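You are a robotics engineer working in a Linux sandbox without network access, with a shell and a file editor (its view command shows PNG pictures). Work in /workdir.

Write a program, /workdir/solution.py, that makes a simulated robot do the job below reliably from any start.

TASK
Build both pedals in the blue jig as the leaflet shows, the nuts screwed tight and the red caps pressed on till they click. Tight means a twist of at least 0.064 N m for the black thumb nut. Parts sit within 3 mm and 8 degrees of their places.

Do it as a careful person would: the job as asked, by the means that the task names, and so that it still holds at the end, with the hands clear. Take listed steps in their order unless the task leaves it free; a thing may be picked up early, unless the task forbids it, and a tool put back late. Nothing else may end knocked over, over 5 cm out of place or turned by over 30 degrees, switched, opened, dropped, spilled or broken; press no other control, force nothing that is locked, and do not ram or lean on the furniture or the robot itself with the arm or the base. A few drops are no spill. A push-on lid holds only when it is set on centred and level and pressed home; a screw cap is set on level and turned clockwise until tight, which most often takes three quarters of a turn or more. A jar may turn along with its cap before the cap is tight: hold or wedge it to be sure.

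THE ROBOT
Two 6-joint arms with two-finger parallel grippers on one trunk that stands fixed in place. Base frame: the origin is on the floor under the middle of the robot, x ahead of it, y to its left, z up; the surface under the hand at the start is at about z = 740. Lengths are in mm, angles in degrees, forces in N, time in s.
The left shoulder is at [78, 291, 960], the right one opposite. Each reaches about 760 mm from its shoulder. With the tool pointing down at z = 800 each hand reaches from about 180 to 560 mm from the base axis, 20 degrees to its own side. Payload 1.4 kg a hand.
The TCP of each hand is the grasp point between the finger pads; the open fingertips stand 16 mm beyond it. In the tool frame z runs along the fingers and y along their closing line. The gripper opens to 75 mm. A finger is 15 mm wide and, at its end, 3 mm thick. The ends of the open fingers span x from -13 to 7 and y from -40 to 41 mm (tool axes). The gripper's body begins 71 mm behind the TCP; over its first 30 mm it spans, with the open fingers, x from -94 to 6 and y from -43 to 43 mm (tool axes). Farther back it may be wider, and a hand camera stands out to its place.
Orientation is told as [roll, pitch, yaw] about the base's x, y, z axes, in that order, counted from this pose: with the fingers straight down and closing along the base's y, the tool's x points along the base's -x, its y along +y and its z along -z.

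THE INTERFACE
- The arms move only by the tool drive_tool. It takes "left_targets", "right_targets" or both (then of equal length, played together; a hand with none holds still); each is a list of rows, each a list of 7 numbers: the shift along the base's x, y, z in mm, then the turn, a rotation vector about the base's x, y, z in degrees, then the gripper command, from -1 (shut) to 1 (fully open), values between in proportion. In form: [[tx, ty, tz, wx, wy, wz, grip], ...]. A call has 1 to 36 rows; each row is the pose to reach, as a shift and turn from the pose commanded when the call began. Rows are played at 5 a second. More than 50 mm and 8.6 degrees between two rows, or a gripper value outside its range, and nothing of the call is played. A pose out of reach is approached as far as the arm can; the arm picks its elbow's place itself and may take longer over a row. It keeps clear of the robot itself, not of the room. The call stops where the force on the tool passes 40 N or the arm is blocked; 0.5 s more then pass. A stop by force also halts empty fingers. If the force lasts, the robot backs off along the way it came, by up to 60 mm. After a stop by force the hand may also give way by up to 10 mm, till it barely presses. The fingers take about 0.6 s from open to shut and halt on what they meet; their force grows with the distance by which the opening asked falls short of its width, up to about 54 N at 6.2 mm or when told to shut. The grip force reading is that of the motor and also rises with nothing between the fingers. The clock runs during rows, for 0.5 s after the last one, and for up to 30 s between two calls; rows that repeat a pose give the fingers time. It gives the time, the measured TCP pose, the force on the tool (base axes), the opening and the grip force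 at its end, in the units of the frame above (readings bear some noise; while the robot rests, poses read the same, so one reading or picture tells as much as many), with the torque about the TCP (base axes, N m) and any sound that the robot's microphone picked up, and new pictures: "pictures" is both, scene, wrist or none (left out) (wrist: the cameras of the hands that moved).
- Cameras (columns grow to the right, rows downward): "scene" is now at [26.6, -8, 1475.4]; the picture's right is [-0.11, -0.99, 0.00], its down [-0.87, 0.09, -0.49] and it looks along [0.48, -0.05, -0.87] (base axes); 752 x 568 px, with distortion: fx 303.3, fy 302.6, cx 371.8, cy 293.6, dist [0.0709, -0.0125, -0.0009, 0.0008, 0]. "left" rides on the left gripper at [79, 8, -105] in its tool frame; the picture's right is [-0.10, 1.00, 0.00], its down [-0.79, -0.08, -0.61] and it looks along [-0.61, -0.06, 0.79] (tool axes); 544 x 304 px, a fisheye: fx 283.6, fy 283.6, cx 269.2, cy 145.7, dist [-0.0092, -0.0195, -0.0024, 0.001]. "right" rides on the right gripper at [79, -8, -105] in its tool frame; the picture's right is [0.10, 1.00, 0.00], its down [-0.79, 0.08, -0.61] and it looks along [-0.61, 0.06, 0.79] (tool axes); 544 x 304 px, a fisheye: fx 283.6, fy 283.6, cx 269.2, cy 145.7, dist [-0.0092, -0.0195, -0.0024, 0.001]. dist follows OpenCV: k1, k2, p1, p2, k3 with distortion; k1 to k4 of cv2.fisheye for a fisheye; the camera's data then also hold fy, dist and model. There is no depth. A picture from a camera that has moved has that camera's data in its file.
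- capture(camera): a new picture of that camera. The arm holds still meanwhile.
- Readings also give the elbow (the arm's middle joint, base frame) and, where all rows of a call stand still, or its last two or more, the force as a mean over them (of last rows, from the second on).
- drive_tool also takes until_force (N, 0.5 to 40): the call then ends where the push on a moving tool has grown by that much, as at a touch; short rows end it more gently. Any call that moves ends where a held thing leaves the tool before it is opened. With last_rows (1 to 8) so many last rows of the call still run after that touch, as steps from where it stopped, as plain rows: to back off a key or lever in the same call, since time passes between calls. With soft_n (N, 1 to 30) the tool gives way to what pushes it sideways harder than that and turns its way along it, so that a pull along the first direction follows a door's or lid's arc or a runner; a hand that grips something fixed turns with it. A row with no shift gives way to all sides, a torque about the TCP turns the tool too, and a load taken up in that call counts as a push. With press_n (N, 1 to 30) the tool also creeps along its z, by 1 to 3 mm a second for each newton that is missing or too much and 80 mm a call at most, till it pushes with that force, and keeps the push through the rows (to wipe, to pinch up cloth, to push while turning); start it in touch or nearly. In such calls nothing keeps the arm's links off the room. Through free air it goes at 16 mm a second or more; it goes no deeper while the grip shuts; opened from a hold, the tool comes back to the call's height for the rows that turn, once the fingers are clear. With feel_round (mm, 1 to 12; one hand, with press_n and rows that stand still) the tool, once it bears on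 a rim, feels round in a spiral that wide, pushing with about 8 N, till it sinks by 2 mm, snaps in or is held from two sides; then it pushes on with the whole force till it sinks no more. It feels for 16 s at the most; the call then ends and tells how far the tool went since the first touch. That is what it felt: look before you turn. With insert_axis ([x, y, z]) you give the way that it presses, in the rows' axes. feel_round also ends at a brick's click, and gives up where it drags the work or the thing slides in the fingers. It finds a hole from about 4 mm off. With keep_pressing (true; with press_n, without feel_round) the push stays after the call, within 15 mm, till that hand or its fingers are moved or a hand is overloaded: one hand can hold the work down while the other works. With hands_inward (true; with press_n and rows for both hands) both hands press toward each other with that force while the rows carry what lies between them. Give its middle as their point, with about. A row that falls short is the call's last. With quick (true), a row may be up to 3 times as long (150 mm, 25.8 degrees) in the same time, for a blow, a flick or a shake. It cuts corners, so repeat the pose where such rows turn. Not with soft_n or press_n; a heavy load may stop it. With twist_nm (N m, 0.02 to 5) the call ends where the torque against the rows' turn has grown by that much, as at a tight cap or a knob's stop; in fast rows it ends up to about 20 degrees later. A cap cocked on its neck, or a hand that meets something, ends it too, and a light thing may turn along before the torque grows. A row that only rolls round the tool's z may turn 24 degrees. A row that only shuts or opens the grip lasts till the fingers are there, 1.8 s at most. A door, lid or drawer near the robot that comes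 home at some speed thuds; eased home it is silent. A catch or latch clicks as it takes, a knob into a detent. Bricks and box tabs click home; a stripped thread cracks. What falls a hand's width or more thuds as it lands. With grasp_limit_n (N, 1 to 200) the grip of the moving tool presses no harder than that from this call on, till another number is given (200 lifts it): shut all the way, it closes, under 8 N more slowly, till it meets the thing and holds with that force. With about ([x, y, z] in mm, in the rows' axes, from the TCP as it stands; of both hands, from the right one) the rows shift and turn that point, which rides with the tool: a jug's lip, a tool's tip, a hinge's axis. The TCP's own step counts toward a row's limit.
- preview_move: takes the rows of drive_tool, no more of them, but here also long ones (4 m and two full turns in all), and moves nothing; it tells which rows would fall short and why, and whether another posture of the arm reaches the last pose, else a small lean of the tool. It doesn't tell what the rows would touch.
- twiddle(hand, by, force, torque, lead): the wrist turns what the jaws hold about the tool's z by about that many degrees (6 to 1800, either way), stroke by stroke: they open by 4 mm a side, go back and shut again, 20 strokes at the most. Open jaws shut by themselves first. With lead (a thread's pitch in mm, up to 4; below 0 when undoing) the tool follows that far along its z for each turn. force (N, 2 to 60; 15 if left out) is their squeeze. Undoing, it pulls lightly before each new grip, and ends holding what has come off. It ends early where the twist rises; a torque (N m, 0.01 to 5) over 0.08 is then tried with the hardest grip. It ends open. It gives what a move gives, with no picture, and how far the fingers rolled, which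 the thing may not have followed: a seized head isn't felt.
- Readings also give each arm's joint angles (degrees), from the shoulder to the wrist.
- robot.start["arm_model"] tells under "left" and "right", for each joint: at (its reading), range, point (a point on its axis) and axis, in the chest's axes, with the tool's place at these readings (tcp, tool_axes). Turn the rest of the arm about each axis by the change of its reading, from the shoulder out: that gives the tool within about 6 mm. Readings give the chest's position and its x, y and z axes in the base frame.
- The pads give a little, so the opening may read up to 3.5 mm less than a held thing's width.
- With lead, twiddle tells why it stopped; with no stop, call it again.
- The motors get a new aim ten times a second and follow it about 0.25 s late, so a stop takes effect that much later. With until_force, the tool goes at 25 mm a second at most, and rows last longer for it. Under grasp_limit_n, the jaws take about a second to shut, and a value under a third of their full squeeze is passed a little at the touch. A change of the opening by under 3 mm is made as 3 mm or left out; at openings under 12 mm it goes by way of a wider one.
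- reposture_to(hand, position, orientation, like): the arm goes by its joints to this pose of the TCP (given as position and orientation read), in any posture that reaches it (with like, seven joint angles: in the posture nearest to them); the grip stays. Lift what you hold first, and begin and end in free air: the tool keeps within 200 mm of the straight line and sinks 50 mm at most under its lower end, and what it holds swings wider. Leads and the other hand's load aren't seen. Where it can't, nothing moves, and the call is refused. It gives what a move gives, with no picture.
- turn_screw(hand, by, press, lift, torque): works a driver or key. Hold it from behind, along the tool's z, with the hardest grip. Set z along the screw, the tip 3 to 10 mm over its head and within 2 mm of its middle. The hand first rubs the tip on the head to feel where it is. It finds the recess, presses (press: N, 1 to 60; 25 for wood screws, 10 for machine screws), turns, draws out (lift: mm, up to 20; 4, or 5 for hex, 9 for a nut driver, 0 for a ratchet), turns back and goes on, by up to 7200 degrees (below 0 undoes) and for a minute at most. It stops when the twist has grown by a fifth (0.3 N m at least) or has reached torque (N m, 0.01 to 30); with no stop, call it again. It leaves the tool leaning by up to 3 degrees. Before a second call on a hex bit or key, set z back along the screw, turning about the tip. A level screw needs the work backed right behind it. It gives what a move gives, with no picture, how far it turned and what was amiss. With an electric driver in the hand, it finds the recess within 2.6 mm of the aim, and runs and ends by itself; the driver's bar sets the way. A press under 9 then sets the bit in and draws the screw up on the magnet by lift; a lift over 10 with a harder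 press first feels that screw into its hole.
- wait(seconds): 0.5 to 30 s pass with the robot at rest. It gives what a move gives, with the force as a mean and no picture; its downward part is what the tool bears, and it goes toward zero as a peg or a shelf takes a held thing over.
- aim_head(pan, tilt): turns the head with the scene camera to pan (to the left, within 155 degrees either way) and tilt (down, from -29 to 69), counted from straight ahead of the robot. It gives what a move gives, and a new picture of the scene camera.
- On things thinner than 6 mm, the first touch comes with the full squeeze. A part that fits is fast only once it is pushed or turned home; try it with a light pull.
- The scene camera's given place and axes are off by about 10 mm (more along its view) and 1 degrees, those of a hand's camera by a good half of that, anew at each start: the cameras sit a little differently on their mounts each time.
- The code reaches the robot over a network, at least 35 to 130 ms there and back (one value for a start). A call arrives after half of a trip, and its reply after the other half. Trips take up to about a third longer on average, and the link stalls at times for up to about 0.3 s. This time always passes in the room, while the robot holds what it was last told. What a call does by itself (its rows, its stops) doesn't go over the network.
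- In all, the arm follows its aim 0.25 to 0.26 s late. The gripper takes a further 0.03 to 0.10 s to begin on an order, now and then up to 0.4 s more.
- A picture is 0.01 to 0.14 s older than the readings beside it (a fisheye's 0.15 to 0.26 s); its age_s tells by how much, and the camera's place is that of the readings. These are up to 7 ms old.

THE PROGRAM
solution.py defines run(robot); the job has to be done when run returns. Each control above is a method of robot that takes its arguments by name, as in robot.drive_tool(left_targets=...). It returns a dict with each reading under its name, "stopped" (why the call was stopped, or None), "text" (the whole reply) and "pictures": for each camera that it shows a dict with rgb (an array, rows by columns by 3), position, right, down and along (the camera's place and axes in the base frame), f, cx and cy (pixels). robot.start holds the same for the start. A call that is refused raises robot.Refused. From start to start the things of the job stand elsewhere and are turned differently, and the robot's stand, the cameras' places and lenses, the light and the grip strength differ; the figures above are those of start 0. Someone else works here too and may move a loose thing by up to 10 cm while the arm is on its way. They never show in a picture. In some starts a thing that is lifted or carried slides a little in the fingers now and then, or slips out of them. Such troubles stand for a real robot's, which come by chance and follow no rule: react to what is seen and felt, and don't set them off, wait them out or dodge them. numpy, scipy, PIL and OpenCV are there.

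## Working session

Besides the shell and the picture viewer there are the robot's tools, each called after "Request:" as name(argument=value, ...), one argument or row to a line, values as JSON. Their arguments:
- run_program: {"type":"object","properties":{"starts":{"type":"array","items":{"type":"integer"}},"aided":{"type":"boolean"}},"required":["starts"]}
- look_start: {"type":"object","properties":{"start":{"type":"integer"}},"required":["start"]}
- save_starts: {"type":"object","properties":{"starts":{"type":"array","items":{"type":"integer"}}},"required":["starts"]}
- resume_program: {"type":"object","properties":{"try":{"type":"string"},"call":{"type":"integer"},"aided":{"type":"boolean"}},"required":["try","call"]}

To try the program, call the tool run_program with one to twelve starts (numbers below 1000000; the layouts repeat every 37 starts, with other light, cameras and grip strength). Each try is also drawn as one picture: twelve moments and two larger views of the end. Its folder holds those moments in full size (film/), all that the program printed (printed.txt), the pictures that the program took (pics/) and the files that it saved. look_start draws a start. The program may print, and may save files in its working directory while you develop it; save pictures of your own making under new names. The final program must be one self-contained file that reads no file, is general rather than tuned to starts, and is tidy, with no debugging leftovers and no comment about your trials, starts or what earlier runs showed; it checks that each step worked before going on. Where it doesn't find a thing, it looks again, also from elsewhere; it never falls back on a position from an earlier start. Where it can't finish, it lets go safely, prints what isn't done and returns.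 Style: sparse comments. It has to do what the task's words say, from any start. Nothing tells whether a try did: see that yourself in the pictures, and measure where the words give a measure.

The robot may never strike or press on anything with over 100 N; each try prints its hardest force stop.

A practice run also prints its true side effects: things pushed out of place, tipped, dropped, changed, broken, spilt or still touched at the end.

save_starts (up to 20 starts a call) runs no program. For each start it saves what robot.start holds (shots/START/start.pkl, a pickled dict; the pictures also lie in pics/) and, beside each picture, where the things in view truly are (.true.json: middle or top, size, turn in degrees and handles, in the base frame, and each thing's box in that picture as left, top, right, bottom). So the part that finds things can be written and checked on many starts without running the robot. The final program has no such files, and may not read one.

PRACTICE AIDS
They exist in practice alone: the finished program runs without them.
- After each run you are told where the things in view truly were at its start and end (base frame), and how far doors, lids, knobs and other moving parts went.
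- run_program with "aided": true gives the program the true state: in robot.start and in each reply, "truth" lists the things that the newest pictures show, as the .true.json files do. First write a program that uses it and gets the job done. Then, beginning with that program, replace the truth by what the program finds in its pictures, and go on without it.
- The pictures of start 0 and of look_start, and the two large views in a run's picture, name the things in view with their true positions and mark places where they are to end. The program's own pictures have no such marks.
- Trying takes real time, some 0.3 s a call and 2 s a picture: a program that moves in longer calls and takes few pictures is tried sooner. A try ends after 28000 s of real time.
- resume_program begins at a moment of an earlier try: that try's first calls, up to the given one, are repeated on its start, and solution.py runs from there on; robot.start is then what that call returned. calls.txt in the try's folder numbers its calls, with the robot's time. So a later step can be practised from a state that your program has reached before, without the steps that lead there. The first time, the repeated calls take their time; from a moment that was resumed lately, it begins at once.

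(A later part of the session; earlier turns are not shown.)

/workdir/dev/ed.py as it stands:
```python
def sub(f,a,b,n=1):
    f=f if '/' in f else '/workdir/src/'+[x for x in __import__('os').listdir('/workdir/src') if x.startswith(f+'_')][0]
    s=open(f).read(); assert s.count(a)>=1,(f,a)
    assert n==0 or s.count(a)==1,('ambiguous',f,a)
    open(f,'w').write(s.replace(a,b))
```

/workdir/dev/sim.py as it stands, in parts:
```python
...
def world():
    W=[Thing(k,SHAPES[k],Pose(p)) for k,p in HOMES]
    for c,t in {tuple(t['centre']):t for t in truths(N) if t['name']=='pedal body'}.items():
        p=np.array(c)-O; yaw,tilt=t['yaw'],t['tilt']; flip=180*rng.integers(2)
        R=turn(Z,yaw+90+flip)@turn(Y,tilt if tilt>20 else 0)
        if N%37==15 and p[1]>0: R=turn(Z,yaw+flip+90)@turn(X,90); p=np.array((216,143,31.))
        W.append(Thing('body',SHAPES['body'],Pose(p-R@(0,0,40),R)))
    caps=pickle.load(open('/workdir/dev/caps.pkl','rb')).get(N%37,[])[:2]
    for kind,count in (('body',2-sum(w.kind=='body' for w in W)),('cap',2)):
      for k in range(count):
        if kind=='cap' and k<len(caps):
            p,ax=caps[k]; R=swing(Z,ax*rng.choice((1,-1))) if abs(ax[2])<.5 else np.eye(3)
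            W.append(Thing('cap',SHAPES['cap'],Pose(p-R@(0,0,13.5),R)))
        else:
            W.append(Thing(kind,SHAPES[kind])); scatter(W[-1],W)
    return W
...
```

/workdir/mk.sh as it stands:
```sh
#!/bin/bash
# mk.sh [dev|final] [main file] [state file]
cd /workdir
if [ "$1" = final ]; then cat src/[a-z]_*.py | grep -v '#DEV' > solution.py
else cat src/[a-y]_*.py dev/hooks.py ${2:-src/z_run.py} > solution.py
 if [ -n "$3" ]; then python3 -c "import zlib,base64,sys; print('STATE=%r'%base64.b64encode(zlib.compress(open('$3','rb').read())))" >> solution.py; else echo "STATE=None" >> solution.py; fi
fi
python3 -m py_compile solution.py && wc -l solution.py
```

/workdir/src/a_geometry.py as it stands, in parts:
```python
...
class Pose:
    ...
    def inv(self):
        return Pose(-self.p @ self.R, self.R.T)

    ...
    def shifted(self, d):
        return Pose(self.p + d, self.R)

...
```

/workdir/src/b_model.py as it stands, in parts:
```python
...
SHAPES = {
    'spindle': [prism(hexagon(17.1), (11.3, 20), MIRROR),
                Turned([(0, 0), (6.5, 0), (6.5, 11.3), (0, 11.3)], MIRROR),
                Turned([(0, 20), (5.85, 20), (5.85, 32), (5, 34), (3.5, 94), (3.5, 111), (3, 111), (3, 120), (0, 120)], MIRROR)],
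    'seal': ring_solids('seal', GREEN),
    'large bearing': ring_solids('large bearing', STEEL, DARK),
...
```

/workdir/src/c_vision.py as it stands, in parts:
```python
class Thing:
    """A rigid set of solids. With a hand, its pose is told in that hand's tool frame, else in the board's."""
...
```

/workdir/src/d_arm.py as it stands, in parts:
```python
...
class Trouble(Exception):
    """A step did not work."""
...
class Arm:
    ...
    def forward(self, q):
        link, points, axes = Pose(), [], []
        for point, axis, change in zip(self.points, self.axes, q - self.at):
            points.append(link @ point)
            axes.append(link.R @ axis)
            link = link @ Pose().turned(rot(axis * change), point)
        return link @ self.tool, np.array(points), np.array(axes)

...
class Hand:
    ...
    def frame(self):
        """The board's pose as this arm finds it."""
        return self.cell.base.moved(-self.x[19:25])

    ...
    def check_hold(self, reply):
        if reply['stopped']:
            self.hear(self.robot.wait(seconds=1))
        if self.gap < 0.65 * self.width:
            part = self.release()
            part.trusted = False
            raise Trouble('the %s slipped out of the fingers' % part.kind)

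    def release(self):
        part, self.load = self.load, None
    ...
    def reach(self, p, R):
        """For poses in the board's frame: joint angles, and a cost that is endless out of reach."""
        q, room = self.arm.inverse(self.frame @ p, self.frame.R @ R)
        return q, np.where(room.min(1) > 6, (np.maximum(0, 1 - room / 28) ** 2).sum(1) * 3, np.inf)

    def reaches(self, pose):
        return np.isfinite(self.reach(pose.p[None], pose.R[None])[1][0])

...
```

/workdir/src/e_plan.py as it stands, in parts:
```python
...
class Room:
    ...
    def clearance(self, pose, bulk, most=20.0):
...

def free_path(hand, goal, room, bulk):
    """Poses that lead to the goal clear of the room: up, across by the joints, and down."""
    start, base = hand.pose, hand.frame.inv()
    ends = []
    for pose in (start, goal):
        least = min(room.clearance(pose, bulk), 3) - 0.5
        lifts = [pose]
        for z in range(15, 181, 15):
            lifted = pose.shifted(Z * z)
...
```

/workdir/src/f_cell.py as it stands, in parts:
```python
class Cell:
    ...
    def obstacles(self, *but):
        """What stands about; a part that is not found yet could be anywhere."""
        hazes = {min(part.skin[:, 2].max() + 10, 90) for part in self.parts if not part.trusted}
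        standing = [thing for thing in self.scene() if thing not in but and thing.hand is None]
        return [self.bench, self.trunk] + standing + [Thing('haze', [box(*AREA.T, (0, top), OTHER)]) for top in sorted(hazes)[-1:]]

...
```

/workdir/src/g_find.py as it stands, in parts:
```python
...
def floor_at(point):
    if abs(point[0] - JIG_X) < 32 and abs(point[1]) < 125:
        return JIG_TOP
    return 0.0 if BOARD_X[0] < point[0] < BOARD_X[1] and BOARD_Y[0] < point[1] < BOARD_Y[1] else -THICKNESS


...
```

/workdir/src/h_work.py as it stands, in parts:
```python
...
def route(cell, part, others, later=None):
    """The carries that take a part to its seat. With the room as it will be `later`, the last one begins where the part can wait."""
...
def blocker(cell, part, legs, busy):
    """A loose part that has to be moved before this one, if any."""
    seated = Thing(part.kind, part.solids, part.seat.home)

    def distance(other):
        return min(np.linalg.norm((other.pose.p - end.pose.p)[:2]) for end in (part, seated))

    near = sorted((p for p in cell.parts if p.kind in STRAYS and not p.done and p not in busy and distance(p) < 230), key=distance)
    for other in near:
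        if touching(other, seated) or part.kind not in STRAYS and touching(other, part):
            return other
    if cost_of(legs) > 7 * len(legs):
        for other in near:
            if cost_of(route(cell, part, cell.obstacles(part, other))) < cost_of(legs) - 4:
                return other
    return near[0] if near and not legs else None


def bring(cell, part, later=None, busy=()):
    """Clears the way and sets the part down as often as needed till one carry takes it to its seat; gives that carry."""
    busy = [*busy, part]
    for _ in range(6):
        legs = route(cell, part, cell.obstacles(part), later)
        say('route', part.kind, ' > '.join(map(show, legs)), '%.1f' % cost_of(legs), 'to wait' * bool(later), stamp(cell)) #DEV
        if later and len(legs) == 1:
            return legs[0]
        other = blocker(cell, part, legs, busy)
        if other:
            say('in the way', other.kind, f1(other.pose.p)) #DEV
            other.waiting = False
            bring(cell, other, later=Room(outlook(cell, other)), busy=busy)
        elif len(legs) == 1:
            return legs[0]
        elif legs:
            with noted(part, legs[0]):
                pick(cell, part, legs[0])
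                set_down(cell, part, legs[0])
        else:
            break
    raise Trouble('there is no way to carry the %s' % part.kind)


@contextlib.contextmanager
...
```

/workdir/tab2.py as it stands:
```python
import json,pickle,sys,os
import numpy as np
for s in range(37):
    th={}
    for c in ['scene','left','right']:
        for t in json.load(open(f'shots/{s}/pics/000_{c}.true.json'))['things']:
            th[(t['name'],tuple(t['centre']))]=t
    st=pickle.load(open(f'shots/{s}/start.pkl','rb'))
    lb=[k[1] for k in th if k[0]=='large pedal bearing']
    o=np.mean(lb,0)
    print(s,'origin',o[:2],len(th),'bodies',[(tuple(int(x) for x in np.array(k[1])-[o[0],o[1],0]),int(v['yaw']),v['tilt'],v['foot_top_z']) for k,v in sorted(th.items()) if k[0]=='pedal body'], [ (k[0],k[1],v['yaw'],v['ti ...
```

```bash
cd /workdir && python3 - <<'EOF'
exec(open('/workdir/dev/ed.py').read())
s=open('src/e_plan.py').read()
i=s.index('def free_path')
s=s[:i]+'''def crossing(hand, a, b, bulge, room, bulk, margin):
    """The poses between two, by the joints and with a bulge; None unless they keep the margin from the room."""
    qa, qb = (hand.reach(pose.p[None], pose.R[None])[0][0] for pose in (a, b))
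    count = int(max(np.linalg.norm(a.p - b.p) / 12, np.degrees(np.abs(qa - qb).max()) / 4, np.abs(bulge).max() / 1.2)) + 1
    base, floors, path = hand.frame.inv(), [room.clearance(pose, bulk) - 0.5 for pose in (a, b)], {}
    for k in sorted(range(1, count), key=lambda k: -(k & -k)):
        t = k / count
        pose = path[k] = base @ hand.arm.forward(qa + t * (qb - qa) + np.radians(bulge) * np.sin(np.pi * t))[0]
        needed = min(margin, *(floor + 0.2 * np.linalg.norm(pose.p - end.p) for floor, end in zip(floors, (a, b))))
        if room.clearance(pose, bulk) < needed or bulge.any() and 0.15 < t < 0.85 and not hand.reaches(pose):
            return None
    return [path[k] for k in range(2, count - 1, 2)]


def free_path(hand, goal, room, bulk):
    """Poses that lead to the goal clear of the room: up, across by the joints, and down."""
    ends = []
    for pose in (hand.pose, goal):
        least, lifts = min(room.clearance(pose, bulk), 3) - 0.5, [pose]
        for z in range(15, 181, 15):
            lifted = pose.shifted(Z * z)
            if not hand.reaches(lifted) or room.clearance(lifted, bulk) < least:
                break
            lifts.append(lifted)
        ends.append(lifts)
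    steps = [{min(k, len(lifts) - 1) for k in (0, 2, 4, 7, 10, 12)} for lifts in ends]
    plain = np.array([(0, out - up, -out, 0, 0, 0) for up in (0, 15, 30, 50) for out in (0, 12)], float)
    wild = np.random.default_rng(0).normal(0, 20, (40, 6))
    for margin, bulges in ((14, plain), (7, plain), (7, wild)):
        for i, j, bulge in sorted(itertools.product(*steps, bulges), key=lambda way: 15 * (way[0] + way[1]) + 4 * np.abs(way[2]).sum()):
            a, b = ends[0][i], ends[1][j]
            path = crossing(hand, a, b, bulge, room, bulk, margin)
            if path is not None:
                return [a] * (2 if i else 0) + path + [b] * (2 if j else 0) + [goal]
    raise Trouble('no free way for the %s hand' % hand.side)
'''
open('src/e_plan.py','w').write(s)
EOF
export OMP_NUM_THREADS=1; (timeout 1500 python3 dev/sim.py render 0 > off/r0.txt 2>&1 &) ; for n in 2 5 6 7 8 9 11 14; do timeout 200 python3 dev/sim.py stub $n 2>&1 | tail -8 | grep -v Both; done; cat off/r0.txt; tail -3 off/render_0/log.txt
```

```text
stub 5  placed 20 of 20 sim t 959 cpu 66 looks 150 {'WORLD coll': 4, 'set down': 1}
stub 6  placed 20 of 20 sim t 961 cpu 66 looks 149 {'set down': 1}
stub 7  placed 20 of 20 sim t 982 cpu 83 looks 156 {'WORLD coll': 4, 'set down': 2}
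stub 8  placed 20 of 20 sim t 1120 cpu 73 looks 181 {'WORLD coll': 3, 'WORLD load': 6, 'set down': 4}
stub 9  placed 20 of 20 sim t 1081 cpu 47 looks 175 {'WORLD coll': 5, 'WORLD load': 9, 'set down': 3}
Still running in the background as job /tmp/bash_jobs.1000/6ed1c883dd65 (pid 5407).
```

```bash
cd /workdir && sleep 100; cat /tmp/bash_jobs.1000/6ed1c883dd65/stdout | tail -8; cat off/r0.txt; tail -5 off/stub_2/log.txt; grep -E 'TROUBLE|raised|SLID|missing|in seat|END|Traceback' off/render_0/log.txt | cut -c1-150 | head -60
```

```text
stub 5  placed 20 of 20 sim t 959 cpu 66 looks 150 {'WORLD coll': 4, 'set down': 1}
stub 6  placed 20 of 20 sim t 961 cpu 66 looks 149 {'set down': 1}
stub 7  placed 20 of 20 sim t 982 cpu 83 looks 156 {'WORLD coll': 4, 'set down': 2}
stub 8  placed 20 of 20 sim t 1120 cpu 73 looks 181 {'WORLD coll': 3, 'WORLD load': 6, 'set down': 4}
stub 9  placed 20 of 20 sim t 1081 cpu 47 looks 175 {'WORLD coll': 5, 'WORLD load': 9, 'set down': 3}
stub 11  placed 20 of 20 sim t 1090 cpu 62 looks 175 {'WORLD coll': 9, 'WORLD load': 9, 'set down': 3}
Both pedals are built.
render 0  placed 20 of 20 sim t 1059 cpu 193 looks 167 {'set down': 2}
    miss 0.0 0.0 6.0 [-0.0 0.0 0.0] gap 25.1 F[0.0 0.0 0.0] lag[0.0 0.0 0.0]
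    miss -0.0 0.0 -0.0 [0.0 -0.0 0.0] gap 25.1 F[0.0 0.0 0.0] lag[0.0 0.0 0.0]
  down [-0.0 0.0 -0.0][-0.0 -0.0 0.0] gap 25.1 F[0.0 0.0 0.0] lag[0.0 0.0 2.5]
    WORLD let go body [175.0 265.0 0.0] drop 0.0
route body l(60,30)(0,30) g[0.0 71.0] d0 to[149.8 64.0] 1.2 to wait (c195 t317 r198)
  in seat spindle [-0.9 -0.2 0.5] 1.00 112 True
  in seat spindle [-1.2 0.1 0.4] 0.99 100 True
  in seat seal [-0.1 0.2 0.2] 1.00 46 True
  in seat seal [-0.1 -0.0 0.2] 1.00 44 True
  in seat large bearing [0.2 0.0 -0.1] 0.82 81 True
  in seat large bearing [0.1 0.0 -0.0] 0.81 81 True
  in seat body [0.0 0.0 -0.0] 0.97 376 True
  in seat body [0.0 0.0 -0.0] 0.98 378 True
  in seat small bearing [0.0 0.0 -0.1] 0.90 28 True
  in seat small bearing [-0.0 0.0 0.0] 0.89 28 True
  in seat bush [-0.0 -0.1 -0.1] 0.96 23 True
  in seat bush [0.0 -0.0 -0.1] 1.00 22 True
  in seat nut [-0.1 0.2 5.5] 1.00 48 True
  in seat nut [0.0 0.1 5.6] 0.98 48 True
  in seat cap [-0.2 0.2 0.2] 1.00 63 True
  in seat cap [-0.2 -0.1 0.2] 1.00 62 True
  in seat reflector [0.3 0.1 -0.4] 0.96 23 True
  in seat reflector [0.3 0.1 -0.5] 0.95 21 True
  in seat reflector [0.2 0.0 -0.3] 0.96 25 True
  in seat reflector [0.3 -0.2 -0.4] 1.00 25 True
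END [] (c555 t1059 r195)
```

```bash
cd /workdir && grep -E 'WORLD|^route|^later|in the way|raised' off/stub_2/log.txt | cut -c1-230 | uniq | head -50; python3 tab2.py | sed -n 3p; grep -E 'WORLD|^route|^later|in the way|raised' off/stub_11/log.txt | cut -c1-230 | uniq | head -14
```

```text
later body [-72.0 -249.0 -12.0] 2.9 (c24 t54 r2)
later body [319.0 295.0 1.3] 8.3 (c24 t54 r2)
later cap [250.4 -46.6 1.0] inf (c24 t54 r7)
route cap l(6,51)(60,15) g[0.0 13.5] d0 to[66.7 63.2] > l(-30,50)(90,-40) g[0.0 15.0] d0 to[45.0 250.0] > l(15,35)(-30,35) g[0.0 15.0] d0 to[149.8 -64.0] 23.6 to wait (c24 t54 r12)
    WORLD let go cap [66.7 63.2 13.0] drop 0.0
route cap l(-30,50)(90,-40) g[0.0 15.0] d0 to[45.0 250.0] > l(15,35)(-30,35) g[0.0 15.0] d0 to[149.8 -64.0] 9.7 to wait (c43 t84 r13)
    WORLD let go cap [45.0 249.9 0.0] drop 0.0
route cap l(15,35)(-30,35) g[0.0 15.0] d0 to[149.8 -64.0] 2.0 to wait (c62 t119 r14)
later cap [216.2 195.6 1.0] inf (c62 t119 r22)
route cap  inf to wait (c62 t119 r30)
in the way body [319.0 295.0 1.3]
route body l(0,44)(120,-45) g[0.0 36.0] d0 to[175.0 265.0] > l(-60,35)(0,35) g[0.0 71.0] d0 to[149.8 64.0] 9.8 to wait (c62 t119 r46)
    WORLD let go body [175.0 264.9 0.0] drop 0.0
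route body l(-60,35)(0,35) g[0.0 71.0] d0 to[149.8 64.0] 2.0 to wait (c81 t158 r47)
route cap  inf to wait (c81 t158 r55)
in the way body [175.0 264.9 0.0]
route body l(0,20)(-60,20) g[0.0 71.0] d0 to[150.0 168.0] > l(60,30)(0,30) g[0.0 71.0] d0 to[149.8 64.0] 4.6 to wait (c81 t158 r70)
    WORLD let go body [150.0 168.1 0.0] drop 0.0
route body l(60,30)(0,30) g[0.0 71.0] d0 to[149.8 64.0] 1.3 to wait (c100 t188 r71)
route cap  inf to wait (c100 t188 r79)
in the way body [150.0 168.1 0.0]
route body l(0,20)(0,20) g[0.0 71.0] d0 to[175.0 265.0] > l(60,30)(0,30) g[0.0 71.0] d0 to[149.8 64.0] 4.4 to wait (c100 t188 r94)
    WORLD let go body [175.0 264.9 0.0] drop 0.0
route body l(60,30)(0,30) g[0.0 71.0] d0 to[149.8 64.0] 1.2 to wait (c119 t215 r95)
route cap  inf to wait (c119 t215 r103)
in the way body [175.0 264.9 0.0]
route body l(0,20)(0,20) g[0.0 71.0] d0 to[175.0 265.0] > l(60,30)(0,30) g[0.0 71.0] d0 to[149.8 64.0] 4.6 to wait (c119 t215 r119)
    WORLD let go body [175.0 265.0 0.0] drop 0.0
route body l(60,30)(0,30) g[0.0 71.0] d0 to[149.8 64.0] 1.2 to wait (c138 t240 r119)
route cap  inf to wait (c138 t240 r127)
in the way body [175.0 265.0 0.0]
route body l(0,20)(0,20) g[0.0 71.0] d0 to[175.0 265.0] > l(60,30)(0,30) g[0.0 71.0] d0 to[149.8 64.0] 4.6 to wait (c138 t240 r142)
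    WORLD let go body [175.0 265.1 0.0] drop 0.0
route body l(60,30)(0,30) g[0.0 71.0] d0 to[149.8 64.0] 1.2 to wait (c157 t266 r143)
route cap  inf to wait (c157 t266 r150)
in the way body [175.0 265.1 0.0]
route body l(0,20)(0,20) g[0.0 71.0] d0 to[175.0 265.0] > l(60,30)(0,30) g[0.0 71.0] d0 to[149.8 64.0] 4.6 to wait (c157 t266 r165)
    WORLD let go body [175.0 265.0 0.0] drop 0.0
route body l(60,30)(0,30) g[0.0 71.0] d0 to[149.8 64.0] 1.2 to wait (c176 t291 r166)
  raised: there is no way to carry the cap
later cap [216.2 195.6 1.0] inf (c176 t291 r174)
route cap  inf to wait (c176 t291 r182)
in the way body [175.0 265.0 0.0]
route body l(0,20)(0,20) g[0.0 71.0] d0 to[175.0 265.0] > l(60,30)(0,30) g[0.0 71.0] d0 to[149.8 64.0] 4.6 to wait (c176 t291 r198)
    WORLD let go body [175.0 265.0 0.0] drop 0.0
route body l(60,30)(0,30) g[0.0 71.0] d0 to[149.8 64.0] 1.2 to wait (c195 t317 r198)
2 origin [432.  75.] 16 bodies [((-72, -249, 780), 70, 0, [740.0, 820.0]), ((279, 295, 754), -90, 89, [739.0, 768.0])] []
later body [320.9 17.2 1.0] 10.6 (c26 t61 r4)
later body [20.0 -331.0 -12.0] 1.1 (c26 t61 r5)
later cap [-87.0 -134.0 -12.0] 0.8 (c26 t61 r5)
later cap [232.8 242.8 1.0] 15.5 (c26 t61 r13)
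route spindle r(0,20)(0,20) g[0.0 60.0] d0 to[149.8 -64.0] 0.2  (c26 t61 r21)
route spindle l(40,15)(-20,15) g[0.0 60.0] d0 to[149.8 64.0] 0.0  (c43 t92 r22)
route seal l(45,20)(-30,20) g[0.0 2.0] d20 to[149.8 64.0] 1.3  (c60 t124 r24)
route seal r(45,25)(15,25) g[0.0 2.0] d16 to[149.8 -64.0] 1.6  (c75 t149 r25)
route large bearing r(45,25)(30,25) g[0.0 3.5] d12 to[149.8 -64.0] 1.4  (c91 t178 r26)
route large bearing l(45,20)(-30,20) g[0.0 3.5] d16 to[149.8 64.0] 1.2  (c106 t203 r28)
route body l(-4,35)(-150,-55) g[0.0 71.0] d0 to[55.0 -70.0] > l(-15,25)(-45,25) g[0.0 71.0] d0 to[149.8 64.0] 10.6  (c122 t233 r29)
    WORLD let go body [55.1 -69.9 0.0] drop 0.0
    WORLD collision -0.9 left [46.7 -74.8 75.4]
route body l(-15,25)(-45,25) g[0.0 71.0] d0 to[149.8 64.0] 0.7  (c142 t271 r30)
```

```bash
cd /workdir && python3 - <<'EOF'
exec(open('/workdir/dev/ed.py').read())
sub('h','''                return other
    return near[0] if near and not legs else None
''','''                return other
    if near and not legs and route(cell, part, cell.obstacles(part, *near)):
        return near[0]
''')
sub('h','''        else:
            break
    raise Trouble('there is no way to carry''','''        else:
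            break
    part.trusted = False
    raise Trouble('there is no way to carry''')
sub('dev/sim.py',"            W.append(Thing('cap',SHAPES['cap'],Pose(p-R@(0,0,13.5),R)))","            p=np.r_[p[:2],floor_at(p)+(13 if abs(ax[2])<.5 else 13.5)]; W.append(Thing('cap',SHAPES['cap'],Pose(p-R@(0,0,13.5),R)))")
EOF
cp -r src bak/src_0715; ./mk.sh dev
```

```text
2186 solution.py
```

Request:
run_program(
  starts=[1,4,0,19],
  aided=true,
)

```text
start 1: the program ran to its end; ended at 1650 s after 914 calls; force stops 0; side effects: none; picture: runs/019_start1/film.png
truly, at the start (base frame, mm): pedal spindle middle [435.0, 205.0, 814.0], turned -90.0 degrees; green shaft seal middle [332.0, 80.0, 764.0], turned -90.0 degrees; large pedal bearing middle [332.0, -30.0, 765.0], turned -90.0 degrees; pedal body middle [536.0, 207.0, 792.0], turned 7.0 degrees; small pedal bearing middle [332.0, 135.0, 765.0], turned -90.0 degrees; brass bush middle [332.0, 25.0, 766.0], turned -90.0 degrees; amber reflector middle [420.0, 90.0, 782.0], turned -90.0 degrees; amber reflector middle [420.0, 145.0, 782.0], turned -90.0 degrees; pedal spindle middle [435.0, -355.0, 814.0], turned -90.0 degrees; green shaft seal middle [332.0, -230.0, 764.0], turned -90.0 degrees; large pedal bearing middle [332.0, -120.0, 765.0], turned -90.0 degrees; pedal body middle [321.0, -388.0, 792.0], turned -11.0 degrees; small pedal bearing middle [332.0, -285.0, 765.0], turned -90.0 degrees; brass bush middle [332.0, -175.0, 766.0], turned -90.0 degrees; amber reflector middle [420.0, -240.0, 782.0], turned -90.0 degrees; amber reflector middle [420.0, -295.0, 782.0], turned -90.0 degrees
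truly, at the end (base frame, mm): pedal spindle middle [483.0, -11.0, 816.0], turned -150.0 degrees; pedal body middle [483.0, -11.0, 820.0], turned -89.0 degrees; small pedal bearing middle [332.0, 135.0, 765.0], turned -90.0 degrees; brass bush middle [333.0, 25.0, 766.0], turned -90.0 degrees; amber reflector middle [421.0, 90.0, 782.0], turned -90.0 degrees; amber reflector middle [420.0, 145.0, 782.0], turned -90.0 degrees; pedal spindle middle [484.0, -139.0, 816.0], turned -90.0 degrees; green shaft seal middle [484.0, -139.0, 778.0], turned -123.0 degrees; large pedal bearing middle [484.0, -139.0, 783.0], turned -123.0 degrees; pedal body middle [379.0, -135.0, 765.0], turned -65.0 degrees; small pedal bearing middle [333.0, -285.0, 765.0], turned -90.0 degrees; brass bush middle [333.0, -175.0, 766.0], turned -90.0 degrees; amber reflector middle [421.0, -240.0, 782.0], turned -90.0 degrees; amber reflector middle [421.0, -295.0, 782.0], turned -90.0 degrees; black thumb nut middle [332.0, 190.0, 767.0], turned -90.0 degrees; red dust cap middle [410.0, -5.0, 766.0], turned -46.0 degrees
Trying again: the seal did not reach its seat
Trying again: the body does not go on
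Trying again: the body does not go on
Trying again: the body does not go on
Trying again: the body does not go on
Trying again: the body does not go on
Giving up: the body slipped out of the fingers
Stopped: a step failed 6 times
Not fitted: bush, bush, small bearing, small bearing, nut, nut, reflector, reflector, reflector, reflector, body, cap, cap

start 4: the program ran to its end; ended at 1523 s after 830 calls; force stops 0; side effects: none; picture: runs/019_start4/film.png
truly, at the start (base frame, mm): pedal spindle middle [435.0, 305.0, 814.0], turned -90.0 degrees; green shaft seal middle [332.0, 180.0, 764.0], turned -90.0 degrees; large pedal bearing middle [332.0, 70.0, 765.0], turned -90.0 degrees; pedal body middle [512.0, 240.0, 796.0], turned -90.0 degrees; small pedal bearing middle [332.0, 235.0, 765.0], turned -90.0 degrees; brass bush middle [332.0, 125.0, 766.0], turned -90.0 degrees; amber reflector middle [420.0, 190.0, 782.0], turned -90.0 degrees; amber reflector middle [420.0, 245.0, 782.0], turned -90.0 degrees; pedal spindle middle [435.0, -255.0, 814.0], turned -90.0 degrees; green shaft seal middle [332.0, -130.0, 764.0], turned -90.0 degrees; large pedal bearing middle [332.0, -20.0, 765.0], turned -90.0 degrees; pedal body middle [487.0, -156.0, 793.0], turned 140.0 degrees; small pedal bearing middle [332.0, -185.0, 765.0], turned -90.0 degrees; brass bush middle [332.0, -75.0, 766.0], turned -90.0 degrees; amber reflector middle [420.0, -140.0, 782.0], turned -90.0 degrees; amber reflector middle [420.0, -195.0, 782.0], turned -90.0 degrees
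truly, at the end (base frame, mm): pedal body middle [482.0, 89.0, 820.0], turned -90.0 degrees; amber reflector middle [483.0, 52.0, 824.0], turned -89.0 degrees; amber reflector middle [482.0, 127.0, 824.0], turned -91.0 degrees; pedal body middle [483.0, -38.0, 820.0], turned 90.0 degrees; amber reflector middle [483.0, -1.0, 824.0], turned -90.0 degrees; amber reflector middle [483.0, -76.0, 824.0], turned -90.0 degrees; red dust cap middle [482.0, 89.0, 870.0], turned 120.0 degrees; red dust cap middle [483.0, -38.0, 870.0], turned -21.0 degrees; folded red jersey middle [405.0, -475.0, 771.0], turned -89.0 degrees; folded red jersey middle [415.0, -470.0, 750.0], turned -91.0 degrees; new bearing middle [538.0, 513.0, 762.0], turned -90.0 degrees; scrap tin middle [625.0, 475.0, 754.0], turned -90.0 degrees
Trying again: the seal did not reach its seat
Trying again: the small bearing did not reach its seat
Trying again: the fingers did not get the small bearing
Trying again: the small bearing did not reach its seat
Trying again: the fingers did not get the small bearing
Trying again: the bush does not go on
Both pedals are built.

start 0: the program ran to its end; ended at 1816 s after 1024 calls; force stops 0; side effects: none; picture: runs/019_start0/film.png
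truly, at the start (base frame, mm): pedal spindle middle [435.0, 255.0, 814.0], turned -90.0 degrees; green shaft seal middle [332.0, 130.0, 764.0], turned -90.0 degrees; large pedal bearing middle [332.0, 20.0, 765.0], turned -90.0 degrees; pedal body middle [512.0, 190.0, 796.0], turned -90.0 degrees; small pedal bearing middle [332.0, 185.0, 765.0], turned -90.0 degrees; brass bush middle [332.0, 75.0, 766.0], turned -90.0 degrees; amber reflector middle [420.0, 140.0, 782.0], turned -90.0 degrees; amber reflector middle [420.0, 195.0, 782.0], turned -90.0 degrees; pedal spindle middle [435.0, -305.0, 814.0], turned -90.0 degrees; green shaft seal middle [332.0, -180.0, 764.0], turned -90.0 degrees; large pedal bearing middle [332.0, -70.0, 765.0], turned -90.0 degrees; pedal body middle [380.0, -207.0, 792.0], turned -99.0 degrees; small pedal bearing middle [332.0, -235.0, 765.0], turned -90.0 degrees; brass bush middle [332.0, -125.0, 766.0], turned -90.0 degrees; amber reflector middle [420.0, -190.0, 782.0], turned -90.0 degrees; amber reflector middle [420.0, -245.0, 782.0], turned -90.0 degrees
truly, at the end (base frame, mm): pedal body middle [483.0, 39.0, 820.0], turned -90.0 degrees; amber reflector middle [483.0, 2.0, 824.0], turned -90.0 degrees; amber reflector middle [482.0, 76.0, 824.0], turned -89.0 degrees; pedal body middle [483.0, -89.0, 820.0], turned -90.0 degrees; amber reflector middle [483.0, -52.0, 824.0], turned -90.0 degrees; amber reflector middle [482.0, -126.0, 824.0], turned -90.0 degrees; red dust cap middle [483.0, 39.0, 871.0], turned -66.0 degrees; red dust cap middle [483.0, -89.0, 870.0], turned 152.0 degrees; folded red jersey middle [405.0, -525.0, 771.0], turned -89.0 degrees; folded red jersey middle [415.0, -520.0, 750.0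], turned -91.0 degrees; new bearing middle [538.0, 463.0, 762.0], turned -90.0 degrees; scrap tin middle [625.0, 425.0, 754.0], turned -90.0 degrees
Trying again: the seal did not reach its seat
Trying again: the body does not go on
Trying again: the small bearing did not reach its seat
Trying again: the small bearing did not reach its seat
Trying again: the fingers did not get the small bearing
Trying again: the small bearing did not reach its seat
Trying again: the fingers did not get the small bearing
Trying again: the bush does not go on
Both pedals are built.

start 19: the program ran to its end; ended at 612 s after 338 calls; force stops 0; side effects: none; picture: runs/019_start19/film.png
truly, at the start (base frame, mm): pedal spindle middle [485.0, 305.0, 814.0], turned -90.0 degrees; green shaft seal middle [382.0, 180.0, 764.0], turned -90.0 degrees; large pedal bearing middle [382.0, 70.0, 765.0], turned -90.0 degrees; pedal body middle [597.0, 175.0, 792.0], turned 90.0 degrees; small pedal bearing middle [382.0, 235.0, 765.0], turned -90.0 degrees; brass bush middle [382.0, 125.0, 766.0], turned -90.0 degrees; amber reflector middle [470.0, 190.0, 782.0], turned -90.0 degrees; amber reflector middle [470.0, 245.0, 782.0], turned -90.0 degrees; pedal spindle middle [485.0, -255.0, 814.0], turned -90.0 degrees; green shaft seal middle [382.0, -130.0, 764.0], turned -90.0 degrees; large pedal bearing middle [382.0, -20.0, 765.0], turned -90.0 degrees; pedal body middle [437.0, -14.0, 792.0], turned -109.0 degrees; small pedal bearing middle [382.0, -185.0, 765.0], turned -90.0 degrees; brass bush middle [382.0, -75.0, 766.0], turned -90.0 degrees; amber reflector middle [470.0, -140.0, 782.0], turned -90.0 degrees; amber reflector middle [470.0, -195.0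, 782.0], turned -90.0 degrees
truly, at the end (base frame, mm): pedal spindle middle [532.0, 89.0, 816.0], turned -150.0 degrees; green shaft seal middle [532.0, 89.0, 778.0], turned -163.0 degrees; pedal body middle [532.0, 89.0, 820.0], turned 90.0 degrees; small pedal bearing middle [450.0, 27.0, 761.0], turned 67.0 degrees; brass bush middle [382.0, 125.0, 766.0], turned -90.0 degrees; amber reflector middle [470.0, 190.0, 782.0], turned -90.0 degrees; amber reflector middle [470.0, 245.0, 782.0], turned -90.0 degrees; pedal spindle middle [532.0, -39.0, 816.0], turned -90.0 degrees; green shaft seal middle [532.0, -39.0, 778.0], turned -103.0 degrees; pedal body middle [532.0, -39.0, 820.0], turned -90.0 degrees; small pedal bearing middle [532.0, -39.0, 857.0], turned -84.0 degrees; brass bush middle [382.0, -75.0, 766.0], turned -90.0 degrees; amber reflector middle [470.0, -140.0, 782.0], turned -90.0 degrees; amber reflector middle [470.0, -195.0, 782.0], turned -90.0 degrees; black thumb nut middle [382.0, 290.0, 767.0], turned -90.0 degrees; red dust cap middle [432.0, 77.0, 766.0], turned -42.0 degrees
Trying again: the left hand did not get through: None
Trying again: the small bearing is not where it was
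Trying again: the small bearing is not where it was
Trying again: the small bearing is not where it was
Trying again: the fingers did not get the small bearing
Giving up: the small bearing is not where it was
Stopped: a step failed 6 times
Not fitted: bush, bush, small bearing, nut, nut, reflector, reflector, reflector, reflector, cap, cap
```

```bash
cd /workdir; for s in 1 4 0 19; do tail -1 runs/019_start$s/log.txt | cut -c1-400 | grep -o '(c.*'; done; grep checkpoint runs/019_start0/log.txt | tail -1; cut -c1-190 runs/019_start4/log.txt | sed -n '1,125p'
```

```text
(c914 t1650 r6078)
(c830 t1523 r5381)
(c1024 t1816 r6496)
(c338 t611 r1746)
== checkpoint (c1023 t1812 r6489) {'drive_tool': 5117, 'aim_head': 4, 'capture': 1018}
base [327.3 19.2 752.0] -0.7
  #0 c5 l 653 0.88 e[-1.2 -4.0 -2.1][2.8 0.3 0.1]
    missing? small bearing [0.0 210.0 10.0] 28 0.06 1
  #1 c8 r 701 0.80 e[-9.4 -2.6 -1.9][1.4 -2.7 5.7]
  hunt body [('0.23', '[217.0 236.0]')]
  #2 c11 l 596 0.80 e[-0.6 -3.3 -0.5][-0.8 0.8 0.3]
  #3 c13 l 357 0.81 e[-0.5 0.8 -1.5][0.3 0.4 0.0]
  inspect body [217.0 236.0 -2.0] -> [180.0 214.9 3.7] [-0.0 0.0 1.0] merit 0.54 (0.60 0.57 0.20) lead 0.18
  hunt body [('0.28', '[189.0 -196.0]')]
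  #4 c16 r 797 0.68 e[-2.3 -0.5 0.3][0.1 -0.2 0.1]
  #5 c18 r 677 0.87 e[1.3 -2.3 -3.2][-0.5 0.4 -0.1]
  inspect body [189.0 -196.0 10.0] -> [158.7 -184.1 1.8] [-0.1 0.1 1.0] merit 0.34 (0.58 0.15 0.17) lead 0.17
  #6 c20 r 613 0.73 e[-0.1 -0.4 -1.0][0.3 0.1 -0.0]
  inspect body [155.2 -181.4 39.2] -> [158.6 -184.2 1.8] [-0.1 0.1 1.0] merit 0.37 (0.54 0.32 0.18) lead 0.12
  #7 c22 r 562 0.81 e[0.6 -2.3 1.2][-0.2 0.1 -0.2]
  inspect body [155.2 -181.5 39.2] -> [158.7 -184.4 1.8] [-0.1 0.1 1.0] merit 0.41 (0.58 0.17 0.14) lead 0.14
  hunt cap [('0.42', '[197.0 312.0]'), ('0.40', '[-57.0 -210.0]'), ('0.26', '[259.0 406.0]')]
  #8 c25 l 608 0.86 e[0.2 -0.4 -0.2][-0.4 0.1 0.2]
  #9 c27 l 742 0.91 e[-0.3 -0.5 -0.6][-0.1 -0.0 -0.2]
  inspect cap [197.0 312.0 10.0] -> [193.0 308.7 -0.4] [-0.0 0.0 1.0] merit 1.48 (1.00 0.91 0.03) lead 0.50
  hunt cap [('0.40', '[-57.0 -210.0]'), ('0.26', '[259.0 406.0]'), ('0.26', '[349.0 168.0]')]
  #10 c30 r 756 0.95 e[0.3 0.5 -0.0][-0.1 0.0 -0.0]
  #11 c32 r 709 0.83 e[-0.7 -0.0 1.0][0.4 0.1 0.1]
  inspect cap [-57.0 -210.0 -2.0] -> [-54.9 -212.2 -11.8] [-0.0 -0.0 1.0] merit 0.79 (0.80 0.80 0.24) lead 0.33
== checkpoint (c32 t95 r162) {'drive_tool': 98, 'aim_head': 4, 'capture': 34}
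later body [180.0 214.9 3.7] 0.3 (c32 t95 r162)
later body [158.7 -184.4 1.8] 0.5 (c32 t95 r163)
later cap [193.0 308.7 -0.4] 0.1 (c32 t95 r163)
later cap [-54.9 -212.2 -11.8] 2.8 (c32 t95 r166)
route spindle r(0,15)(0,15) g[0.0 60.0] d0 to[149.8 -64.0] 0.0  (c32 t95 r166)
pick spindle [102.9 -280.0 2.0] r(0,15)(0,15) g[0.0 60.0] d0 to[149.8 -64.0] (c32 t95 r166)
  #12 c34 r 863 0.85 e[1.2 0.3 -0.4][0.0 -0.2 0.0] | spindle 102 0.92 d[-0.0 0.2 -0.0][0.0 0.0 0.0]
  #13 c36 r 839 0.83 e[0.4 0.2 -0.4][0.0 0.0 -0.1] | spindle 95 0.91 d[-0.0 -0.1 0.0][-0.0 -0.1 0.0]
    miss 0.1 0.3 0.3 [0.2 -0.2 -0.0] gap 18.3 F[-0.7 0.7 2.3] lag[-0.3 -0.3 0.6]
  shut gap 7.8 F[1.7 0.3 1.6] lag[0.0 -0.4 0.1]
  #14 c39 r 827 0.85 e[-0.4 0.3 -0.5][0.0 0.1 0.1] | spindle 72 0.83 d[0.0 0.1 -0.3][-0.1 0.2 0.2]
  #15 c42 r 1002 0.91 e[0.1 -1.1 0.4][-0.3 -0.0 -0.1] | spindle 71 0.89 d[0.0 0.0 -0.1][-0.1 0.1 -0.1]
    miss -1.8 -0.5 0.5 [-0.4 0.2 0.1] gap 7.8 F[-7.4 -4.7 0.2] lag[-1.3 -0.3 -0.0]
  #16 c44 r 998 0.91 e[-0.1 0.2 0.2][-0.1 0.0 -0.0] | spindle 70 0.93 d[0.0 -0.0 0.0][0.1 0.0 0.1]
    miss -0.4 -0.1 -0.2 [-0.0 0.2 0.0] gap 7.8 F[0.2 -0.8 -0.2] lag[-0.1 -0.6 -0.3]
  edge 16 at 10.3 [-0.6 -0.1] gap 7.8 F[-3.6 -2.1 -1.4] lag[-0.4 -0.8 0.4]
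  edge 11 at 5.5 [-0.6 -0.1] gap 7.8 F[-0.6 -0.8 1.0] lag[-0.2 -0.8 0.6]
  edge 5 at 0.3 [-0.4 -0.1] gap 7.8 F[1.8 0.5 2.8] lag[-0.3 -0.4 1.6]
  lowered [-0.3 -0.3 0.3] gap 7.8 F[1.8 0.5 2.8] lag[-0.3 -0.4 1.6]
  #17 c49 r 1050 0.92 e[0.1 -0.0 0.4][-0.1 0.0 -0.0]
  in seat spindle [-0.8 -0.1 0.6] 0.91 73 True
== checkpoint (c50 t131 r243) {'drive_tool': 157, 'aim_head': 4, 'capture': 51}
route spindle l(0,10)(0,10) g[0.0 60.0] d0 to[149.8 64.0] 0.0  (c50 t131 r243)
pick spindle [102.9 280.0 2.0] l(0,10)(0,10) g[0.0 60.0] d0 to[149.8 64.0] (c50 t131 r243)
  #18 c53 l 825 0.93 e[-0.0 -0.3 -0.5][-0.1 -0.0 -0.2] | spindle 75 0.96 d[-0.1 0.0 -0.0][-0.1 -0.1 0.0]
  #19 c55 l 699 0.94 e[0.2 -0.1 0.2][0.1 0.0 0.1] | spindle 98 0.85 d[-0.0 -0.2 -0.0][-0.1 -0.2 -0.0]
    miss 0.5 -0.5 1.5 [0.0 0.4 -0.1] gap 17.4 F[-0.7 -0.1 0.5] lag[0.0 -0.2 1.1]
  shut gap 7.8 F[3.1 0.8 0.6] lag[-0.2 -0.4 0.1]
  #20 c58 l 746 0.92 e[-0.2 0.1 -0.5][-0.0 0.1 0.1] | spindle 66 0.86 d[-0.1 0.1 -0.2][-0.1 -0.0 0.0]
  #21 c61 l 1084 0.91 e[-0.2 0.5 -0.0][0.2 -0.2 -0.1] | spindle 64 0.87 d[-0.0 -0.0 -0.1][-0.1 0.0 -0.3]
    miss -0.5 0.1 -0.2 [0.1 -0.1 0.1] gap 7.8 F[-5.3 2.2 -1.6] lag[-0.3 -0.1 -0.2]
  edge 16 at 10.8 [0.3 0.3] gap 7.8 F[-0.7 0.1 0.5] lag[0.1 -0.4 0.8]
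  edge 11 at 5.7 [-0.3 0.3] gap 7.8 F[-0.5 -0.2 0.2] lag[-0.6 -0.6 0.6]
  edge 5 at 0.1 [-0.1 0.0] gap 7.8 F[2.7 -0.8 1.5] lag[-0.6 -1.1 1.4]
  lowered [-0.1 0.1 0.1] gap 7.8 F[2.7 -0.8 1.5] lag[-0.6 -1.1 1.4]
  #22 c66 l 1080 0.89 e[0.1 -0.1 -0.1][0.1 -0.1 -0.1]
  in seat spindle [-0.8 0.1 0.3] 0.83 80 True
== checkpoint (c67 t163 r335) {'drive_tool': 226, 'aim_head': 4, 'capture': 71}
route seal l(45,20)(15,20) g[0.0 2.0] d20 to[149.8 64.0] 1.3  (c67 t163 r339)
pick seal [0.0 155.0 10.0] l(45,20)(15,20) g[0.0 2.0] d20 to[149.8 64.0] (c67 t163 r339)
  #23 c69 l 674 0.93 e[0.3 0.6 0.3][0.3 -0.0 0.0] | seal 71 0.77 d[0.1 0.0 0.0][-0.4 0.4 -0.0]
  #24 c71 l 698 0.91 e[0.3 0.5 0.1][0.0 -0.0 0.1] | seal 71 0.71 d[0.0 0.1 0.0][0.1 -0.0 -0.0]
    miss 0.4 0.2 0.7 [-0.1 -0.1 -0.0] gap 31.7 F[-0.5 0.0 1.6] lag[0.2 -0.0 0.7]
  shut gap 22.3 F[0.2 0.6 0.2] lag[0.3 -0.2 0.3]
  #25 c74 l 682 0.94 e[-0.2 0.4 -0.2][0.1 0.1 0.1] | seal 57 0.53 d[-0.9 -0.1 -0.6][-0.7 -0.3 0.6]
  #26 c77 l 901 0.89 e[0.3 0.8 0.4][0.1 -0.2 -0.1] | seal 57 0.47 d[-0.1 0.0 0.0][-0.7 -0.1 0.6] | spindle 85 0.91 d[-0.0 0.2 -0.0][0.1 -0.0 -0.0]
    miss 0.7 -0.3 1.0 [0.9 0.0 -0.1] gap 22.3 F[-3.2 1.4 -1.0] lag[0.1 -1.0 0.6]
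  edge 100 at 94.3 [-0.5 -1.6] gap 22.3 F[0.6 -1.3 0.9] lag[-0.7 -0.4 0.2]
  lowered [-0.7 -0.8 19.5] gap 22.3 F[-0.9 0.5 1.0] lag[-0.1 0.0 1.1]
  #27 c81 l 1069 0.89 e[0.3 0.1 -0.1][-0.1 0.1 -0.1]
    missing? seal [149.8 64.2 24.0] 50 0.04 1
  in seat seal [-0.1 -0.2 7.4] 0.53 0 True
  raised: the seal did not reach its seat
TROUBLE the seal did not reach its seat (c82 t192 r424)
route seal l(-135,-17)(-135,-15) g[0.0 2.0] d8 to[149.8 64.0] 2.2  (c82 t192 r428)
pick seal [149.8 64.0 31.4] l(-135,-17)(-135,-15) g[0.0 2.0] d8 to[149.8 64.0] (c82 t192 r428)
  #28 c85 l 940 0.83 e[0.6 0.8 -0.3][0.0 0.3 0.1] | seal 36 0.73 d[-1.2 -0.4 0.3][0.6 -1.3 -0.0]
  #29 c87 l 945 0.76 e[-0.1 -0.1 -0.2][-0.0 0.2 -0.1] | seal 39 0.56 d[0.7 0.2 -0.1][-0.4 0.8 0.0]
    miss -0.3 -1.1 1.2 [0.1 -0.6 -0.1] gap 32.1 F[0.4 -0.4 0.4] lag[0.1 -0.6 1.4]
  #30 c89 l 946 0.76 e[0.1 0.3 -0.2][0.1 0.1 0.1] | seal 39 0.47 d[0.3 0.1 -0.1][0.0 0.2 0.0]
    miss -0.2 -0.5 -0.2 [0.1 -0.4 -0.1] gap 32.1 F[0.4 -0.8 -0.3] lag[-0.1 -0.5 -0.2]
  shut gap 22.3 F[1.7 -1.7 1.2] lag[0.1 0.1 0.2]
  #31 c92 l 929 0.87 e[0.7 0.2 -1.3][0.2 0.1 0.1] | seal 58 0.51 d[-0.7 -0.2 -0.0][-0.2 5.9 -0.1]
    SLID [-1.0 0.0 1.9][-1.6 4.0 -0.5] 0.69
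  #32 c95 l 1083 0.83 e[0.5 0.3 1.1][-0.0 0.1 0.1] | seal 60 0.65 d[0.2 -0.0 -0.1][-0.7 0.1 -0.1] | spindle 54 0.84 d[-0.0 -0.2 0.0][-0.1 0.1 0.0]
    miss -0.3 1.0 1.5 [-0.1 -0.8 0.0] gap 22.3 F[2.4 -2.0 0.4] lag[-0.1 0.3 0.2]
  #33 c97 l 1066 0.83 e[0.3 0.0 0.3][-0.0 0.0 -0.0] | seal 58 0.64 d[-0.0 -0.0 0.0][-0.0 -0.1 -0.0] | spindle 53 0.83 d[-0.0 -0.0 -0.0][-0.0 0.0 -0.0]
    miss 0.2 0.2 0.4 [-0.0 -0.1 0.0] gap 22.3 F[-0.2 0.0 0.9] lag[0.3 0.5 0.2]
  edge 100 at 93.6 [-0.4 -0.0] gap 22.3 F[2.2 -0.8 0.7] lag[-0.1 0.4 -0.3]
  lowered [0.7 2.0 17.6] gap 22.3 F[-0.3 -4.5 17.6] lag[0.2 1.3 11.2]
  #34 c101 l 961 0.76 e[-0.1 -1.0 2.5][0.2 -0.2 -0.3]
  in seat seal [0.7 0.1 -1.0] 0.63 48 True
== checkpoint (c102 t232 r543) {'drive_tool': 383, 'aim_head': 4, 'capture': 110}
route seal r(45,20)(15,20) g[0.0 2.0] d20 to[149.8 -64.0] 1.3  (c102 t232 r546)
pick seal [0.0 -155.0 10.0] r(45,20)(15,20) g[0.0 2.0] d20 to[149.8 -64.0] (c102 t232 r546)
  #35 c105 r 926 0.89 e[-0.5 0.3 -0.2][-0.0 -0.1 0.1] | seal 71 0.75 d[0.1 -0.0 -0.0][-0.3 0.5 -0.0]
  #36 c107 r 939 0.93 e[0.4 -0.2 0.5][-0.0 -0.1 -0.0] | seal 71 0.68 d[-0.0 0.0 0.0][0.2 -0.3 0.0]
    miss 0.1 -0.5 0.4 [-0.1 0.4 0.0] gap 33.0 F[-1.1 -1.5 0.9] lag[0.2 -0.3 0.1]
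  shut gap 22.1 F[-0.7 0.4 0.0] lag[0.5 -0.0 0.3]
  #37 c110 r 1023 0.90 e[-0.2 -0.3 -0.3][-0.1 0.0 -0.1] | seal 59 0.37 d[-1.5 -0.2 -1.0][-0.4 0.4 0.3]
  #38 c113 r 878 0.89 e[0.3 -0.9 0.1][-0.1 0.1 -0.2] | seal 59 0.41 d[-0.1 -0.0 0.0][-0.3 -0.2 0.2] | spindle 84 0.96 d[0.1 -0.1 0.0][-0.0 0.0 -0.1]
    miss -1.0 -1.4 0.5 [0.4 -0.0 -0.1] gap 22.1 F[4.8 2.9 1.2] lag[-0.3 -0.8 0.4]
  #39 c115 r 876 0.89 e[0.0 -0.3 0.2][-0.0 0.0 -0.1] | seal 59 0.43 d[0.0 0.0 0.0][-0.0 -0.1 0.0] | spindle 84 0.98 d[-0.0 0.0 -0.0][0.0 0.0 -0.0]
    miss 0.9 -0.9 1.1 [0.1 -0.2 -0.1] gap 22.1 F[-3.3 -2.7 -1.2] lag[1.3 -0.1 1.0]
  #40 c117 r 881 0.91 e[0.3 -0.2 -0.0][-0.0 0.0 -0.0] | seal 59 0.46 d[-0.0 0.0 -0.0][-0.0 0.2 0.0] | spindle 84 0.96 d[0.0 -0.1 0.0][-0.0 0.1 0.0]
    miss 0.4 -0.2 0.4 [0.0 0.0 0.0] gap 22.1 F[1.3 0.1 0.4] lag[0.3 0.0 0.4]
  edge 100 at 93.8 [-0.5 0.2] gap 22.1 F[1.7 1.6 0.0] lag[-0.6 0.0 -0.1]
  lowered [1.0 1.2 19.7] gap 22.1 F[1.9 1.2 2.6] lag[0.7 1.3 1.2]
  #41 c121 r 1091 0.87 e[0.3 -0.7 0.2][-0.0 0.0 0.0]
  in seat seal [0.3 -0.3 0.5] 0.65 45 True
== checkpoint (c122 t270 r631) {'drive_tool': 449, 'aim_head': 4, 'capture': 127}
route large bearing r(45,20)(15,20) g[0.0 3.5] d16 to[149.8 -64.0] 1.2  (c122 t270 r633)
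pick large bearing [0.0 -45.0 10.0] r(45,20)(15,20) g[0.0 3.5] d16 to[149.8 -64.0] (c122 t270 r633)
  #42 c124 r 815 0.90 e[0.8 -0.5 -0.0][-0.2 -0.1 -0.1] | large bearing 101 0.70 d[0.0 -0.0 0.0][0.4 -0.2 0.0]
  #43 c126 r 690 0.88 e[-0.1 -0.3 -0.4][-0.0 -0.0 0.0] | large bearing 94 0.72 d[0.1 0.1 0.0][-0.2 -0.0 -0.0]
    miss -0.9 -0.5 0.2 [-0.1 0.0 -0.3] gap 29.2 F[-1.2 0.0 0.8] lag[-0.1 -0.6 0.6]
  shut gap 20.2 F[1.1 0.4 0.1] lag[-0.3 -0.3 -0.7]
  #44 c129 r 734 0.86 e[-0.5 -0.3 -0.4][-0.1 0.1 0.0] | large bearing 72 0.75 d[-1.2 -0.0 -0.5][-0.1 -1.0 0.1]
  #45 c132 r 936 0.91 e[-0.9 0.7 0.3][-0.1 0.0 0.0] | large bearing 74 0.82 d[-0.1 0.0 0.3][-0.0 0.3 0.0] | spindle 84 0.90 d[-0.1 0.2 -0.0][-0.0 0.0 0.1]
    miss -0.3 1.4 0.8 [0.2 0.3 0.3] gap 20.2 F[-0.1 0.8 0.8] lag[-0.5 0.5 0.8]
```

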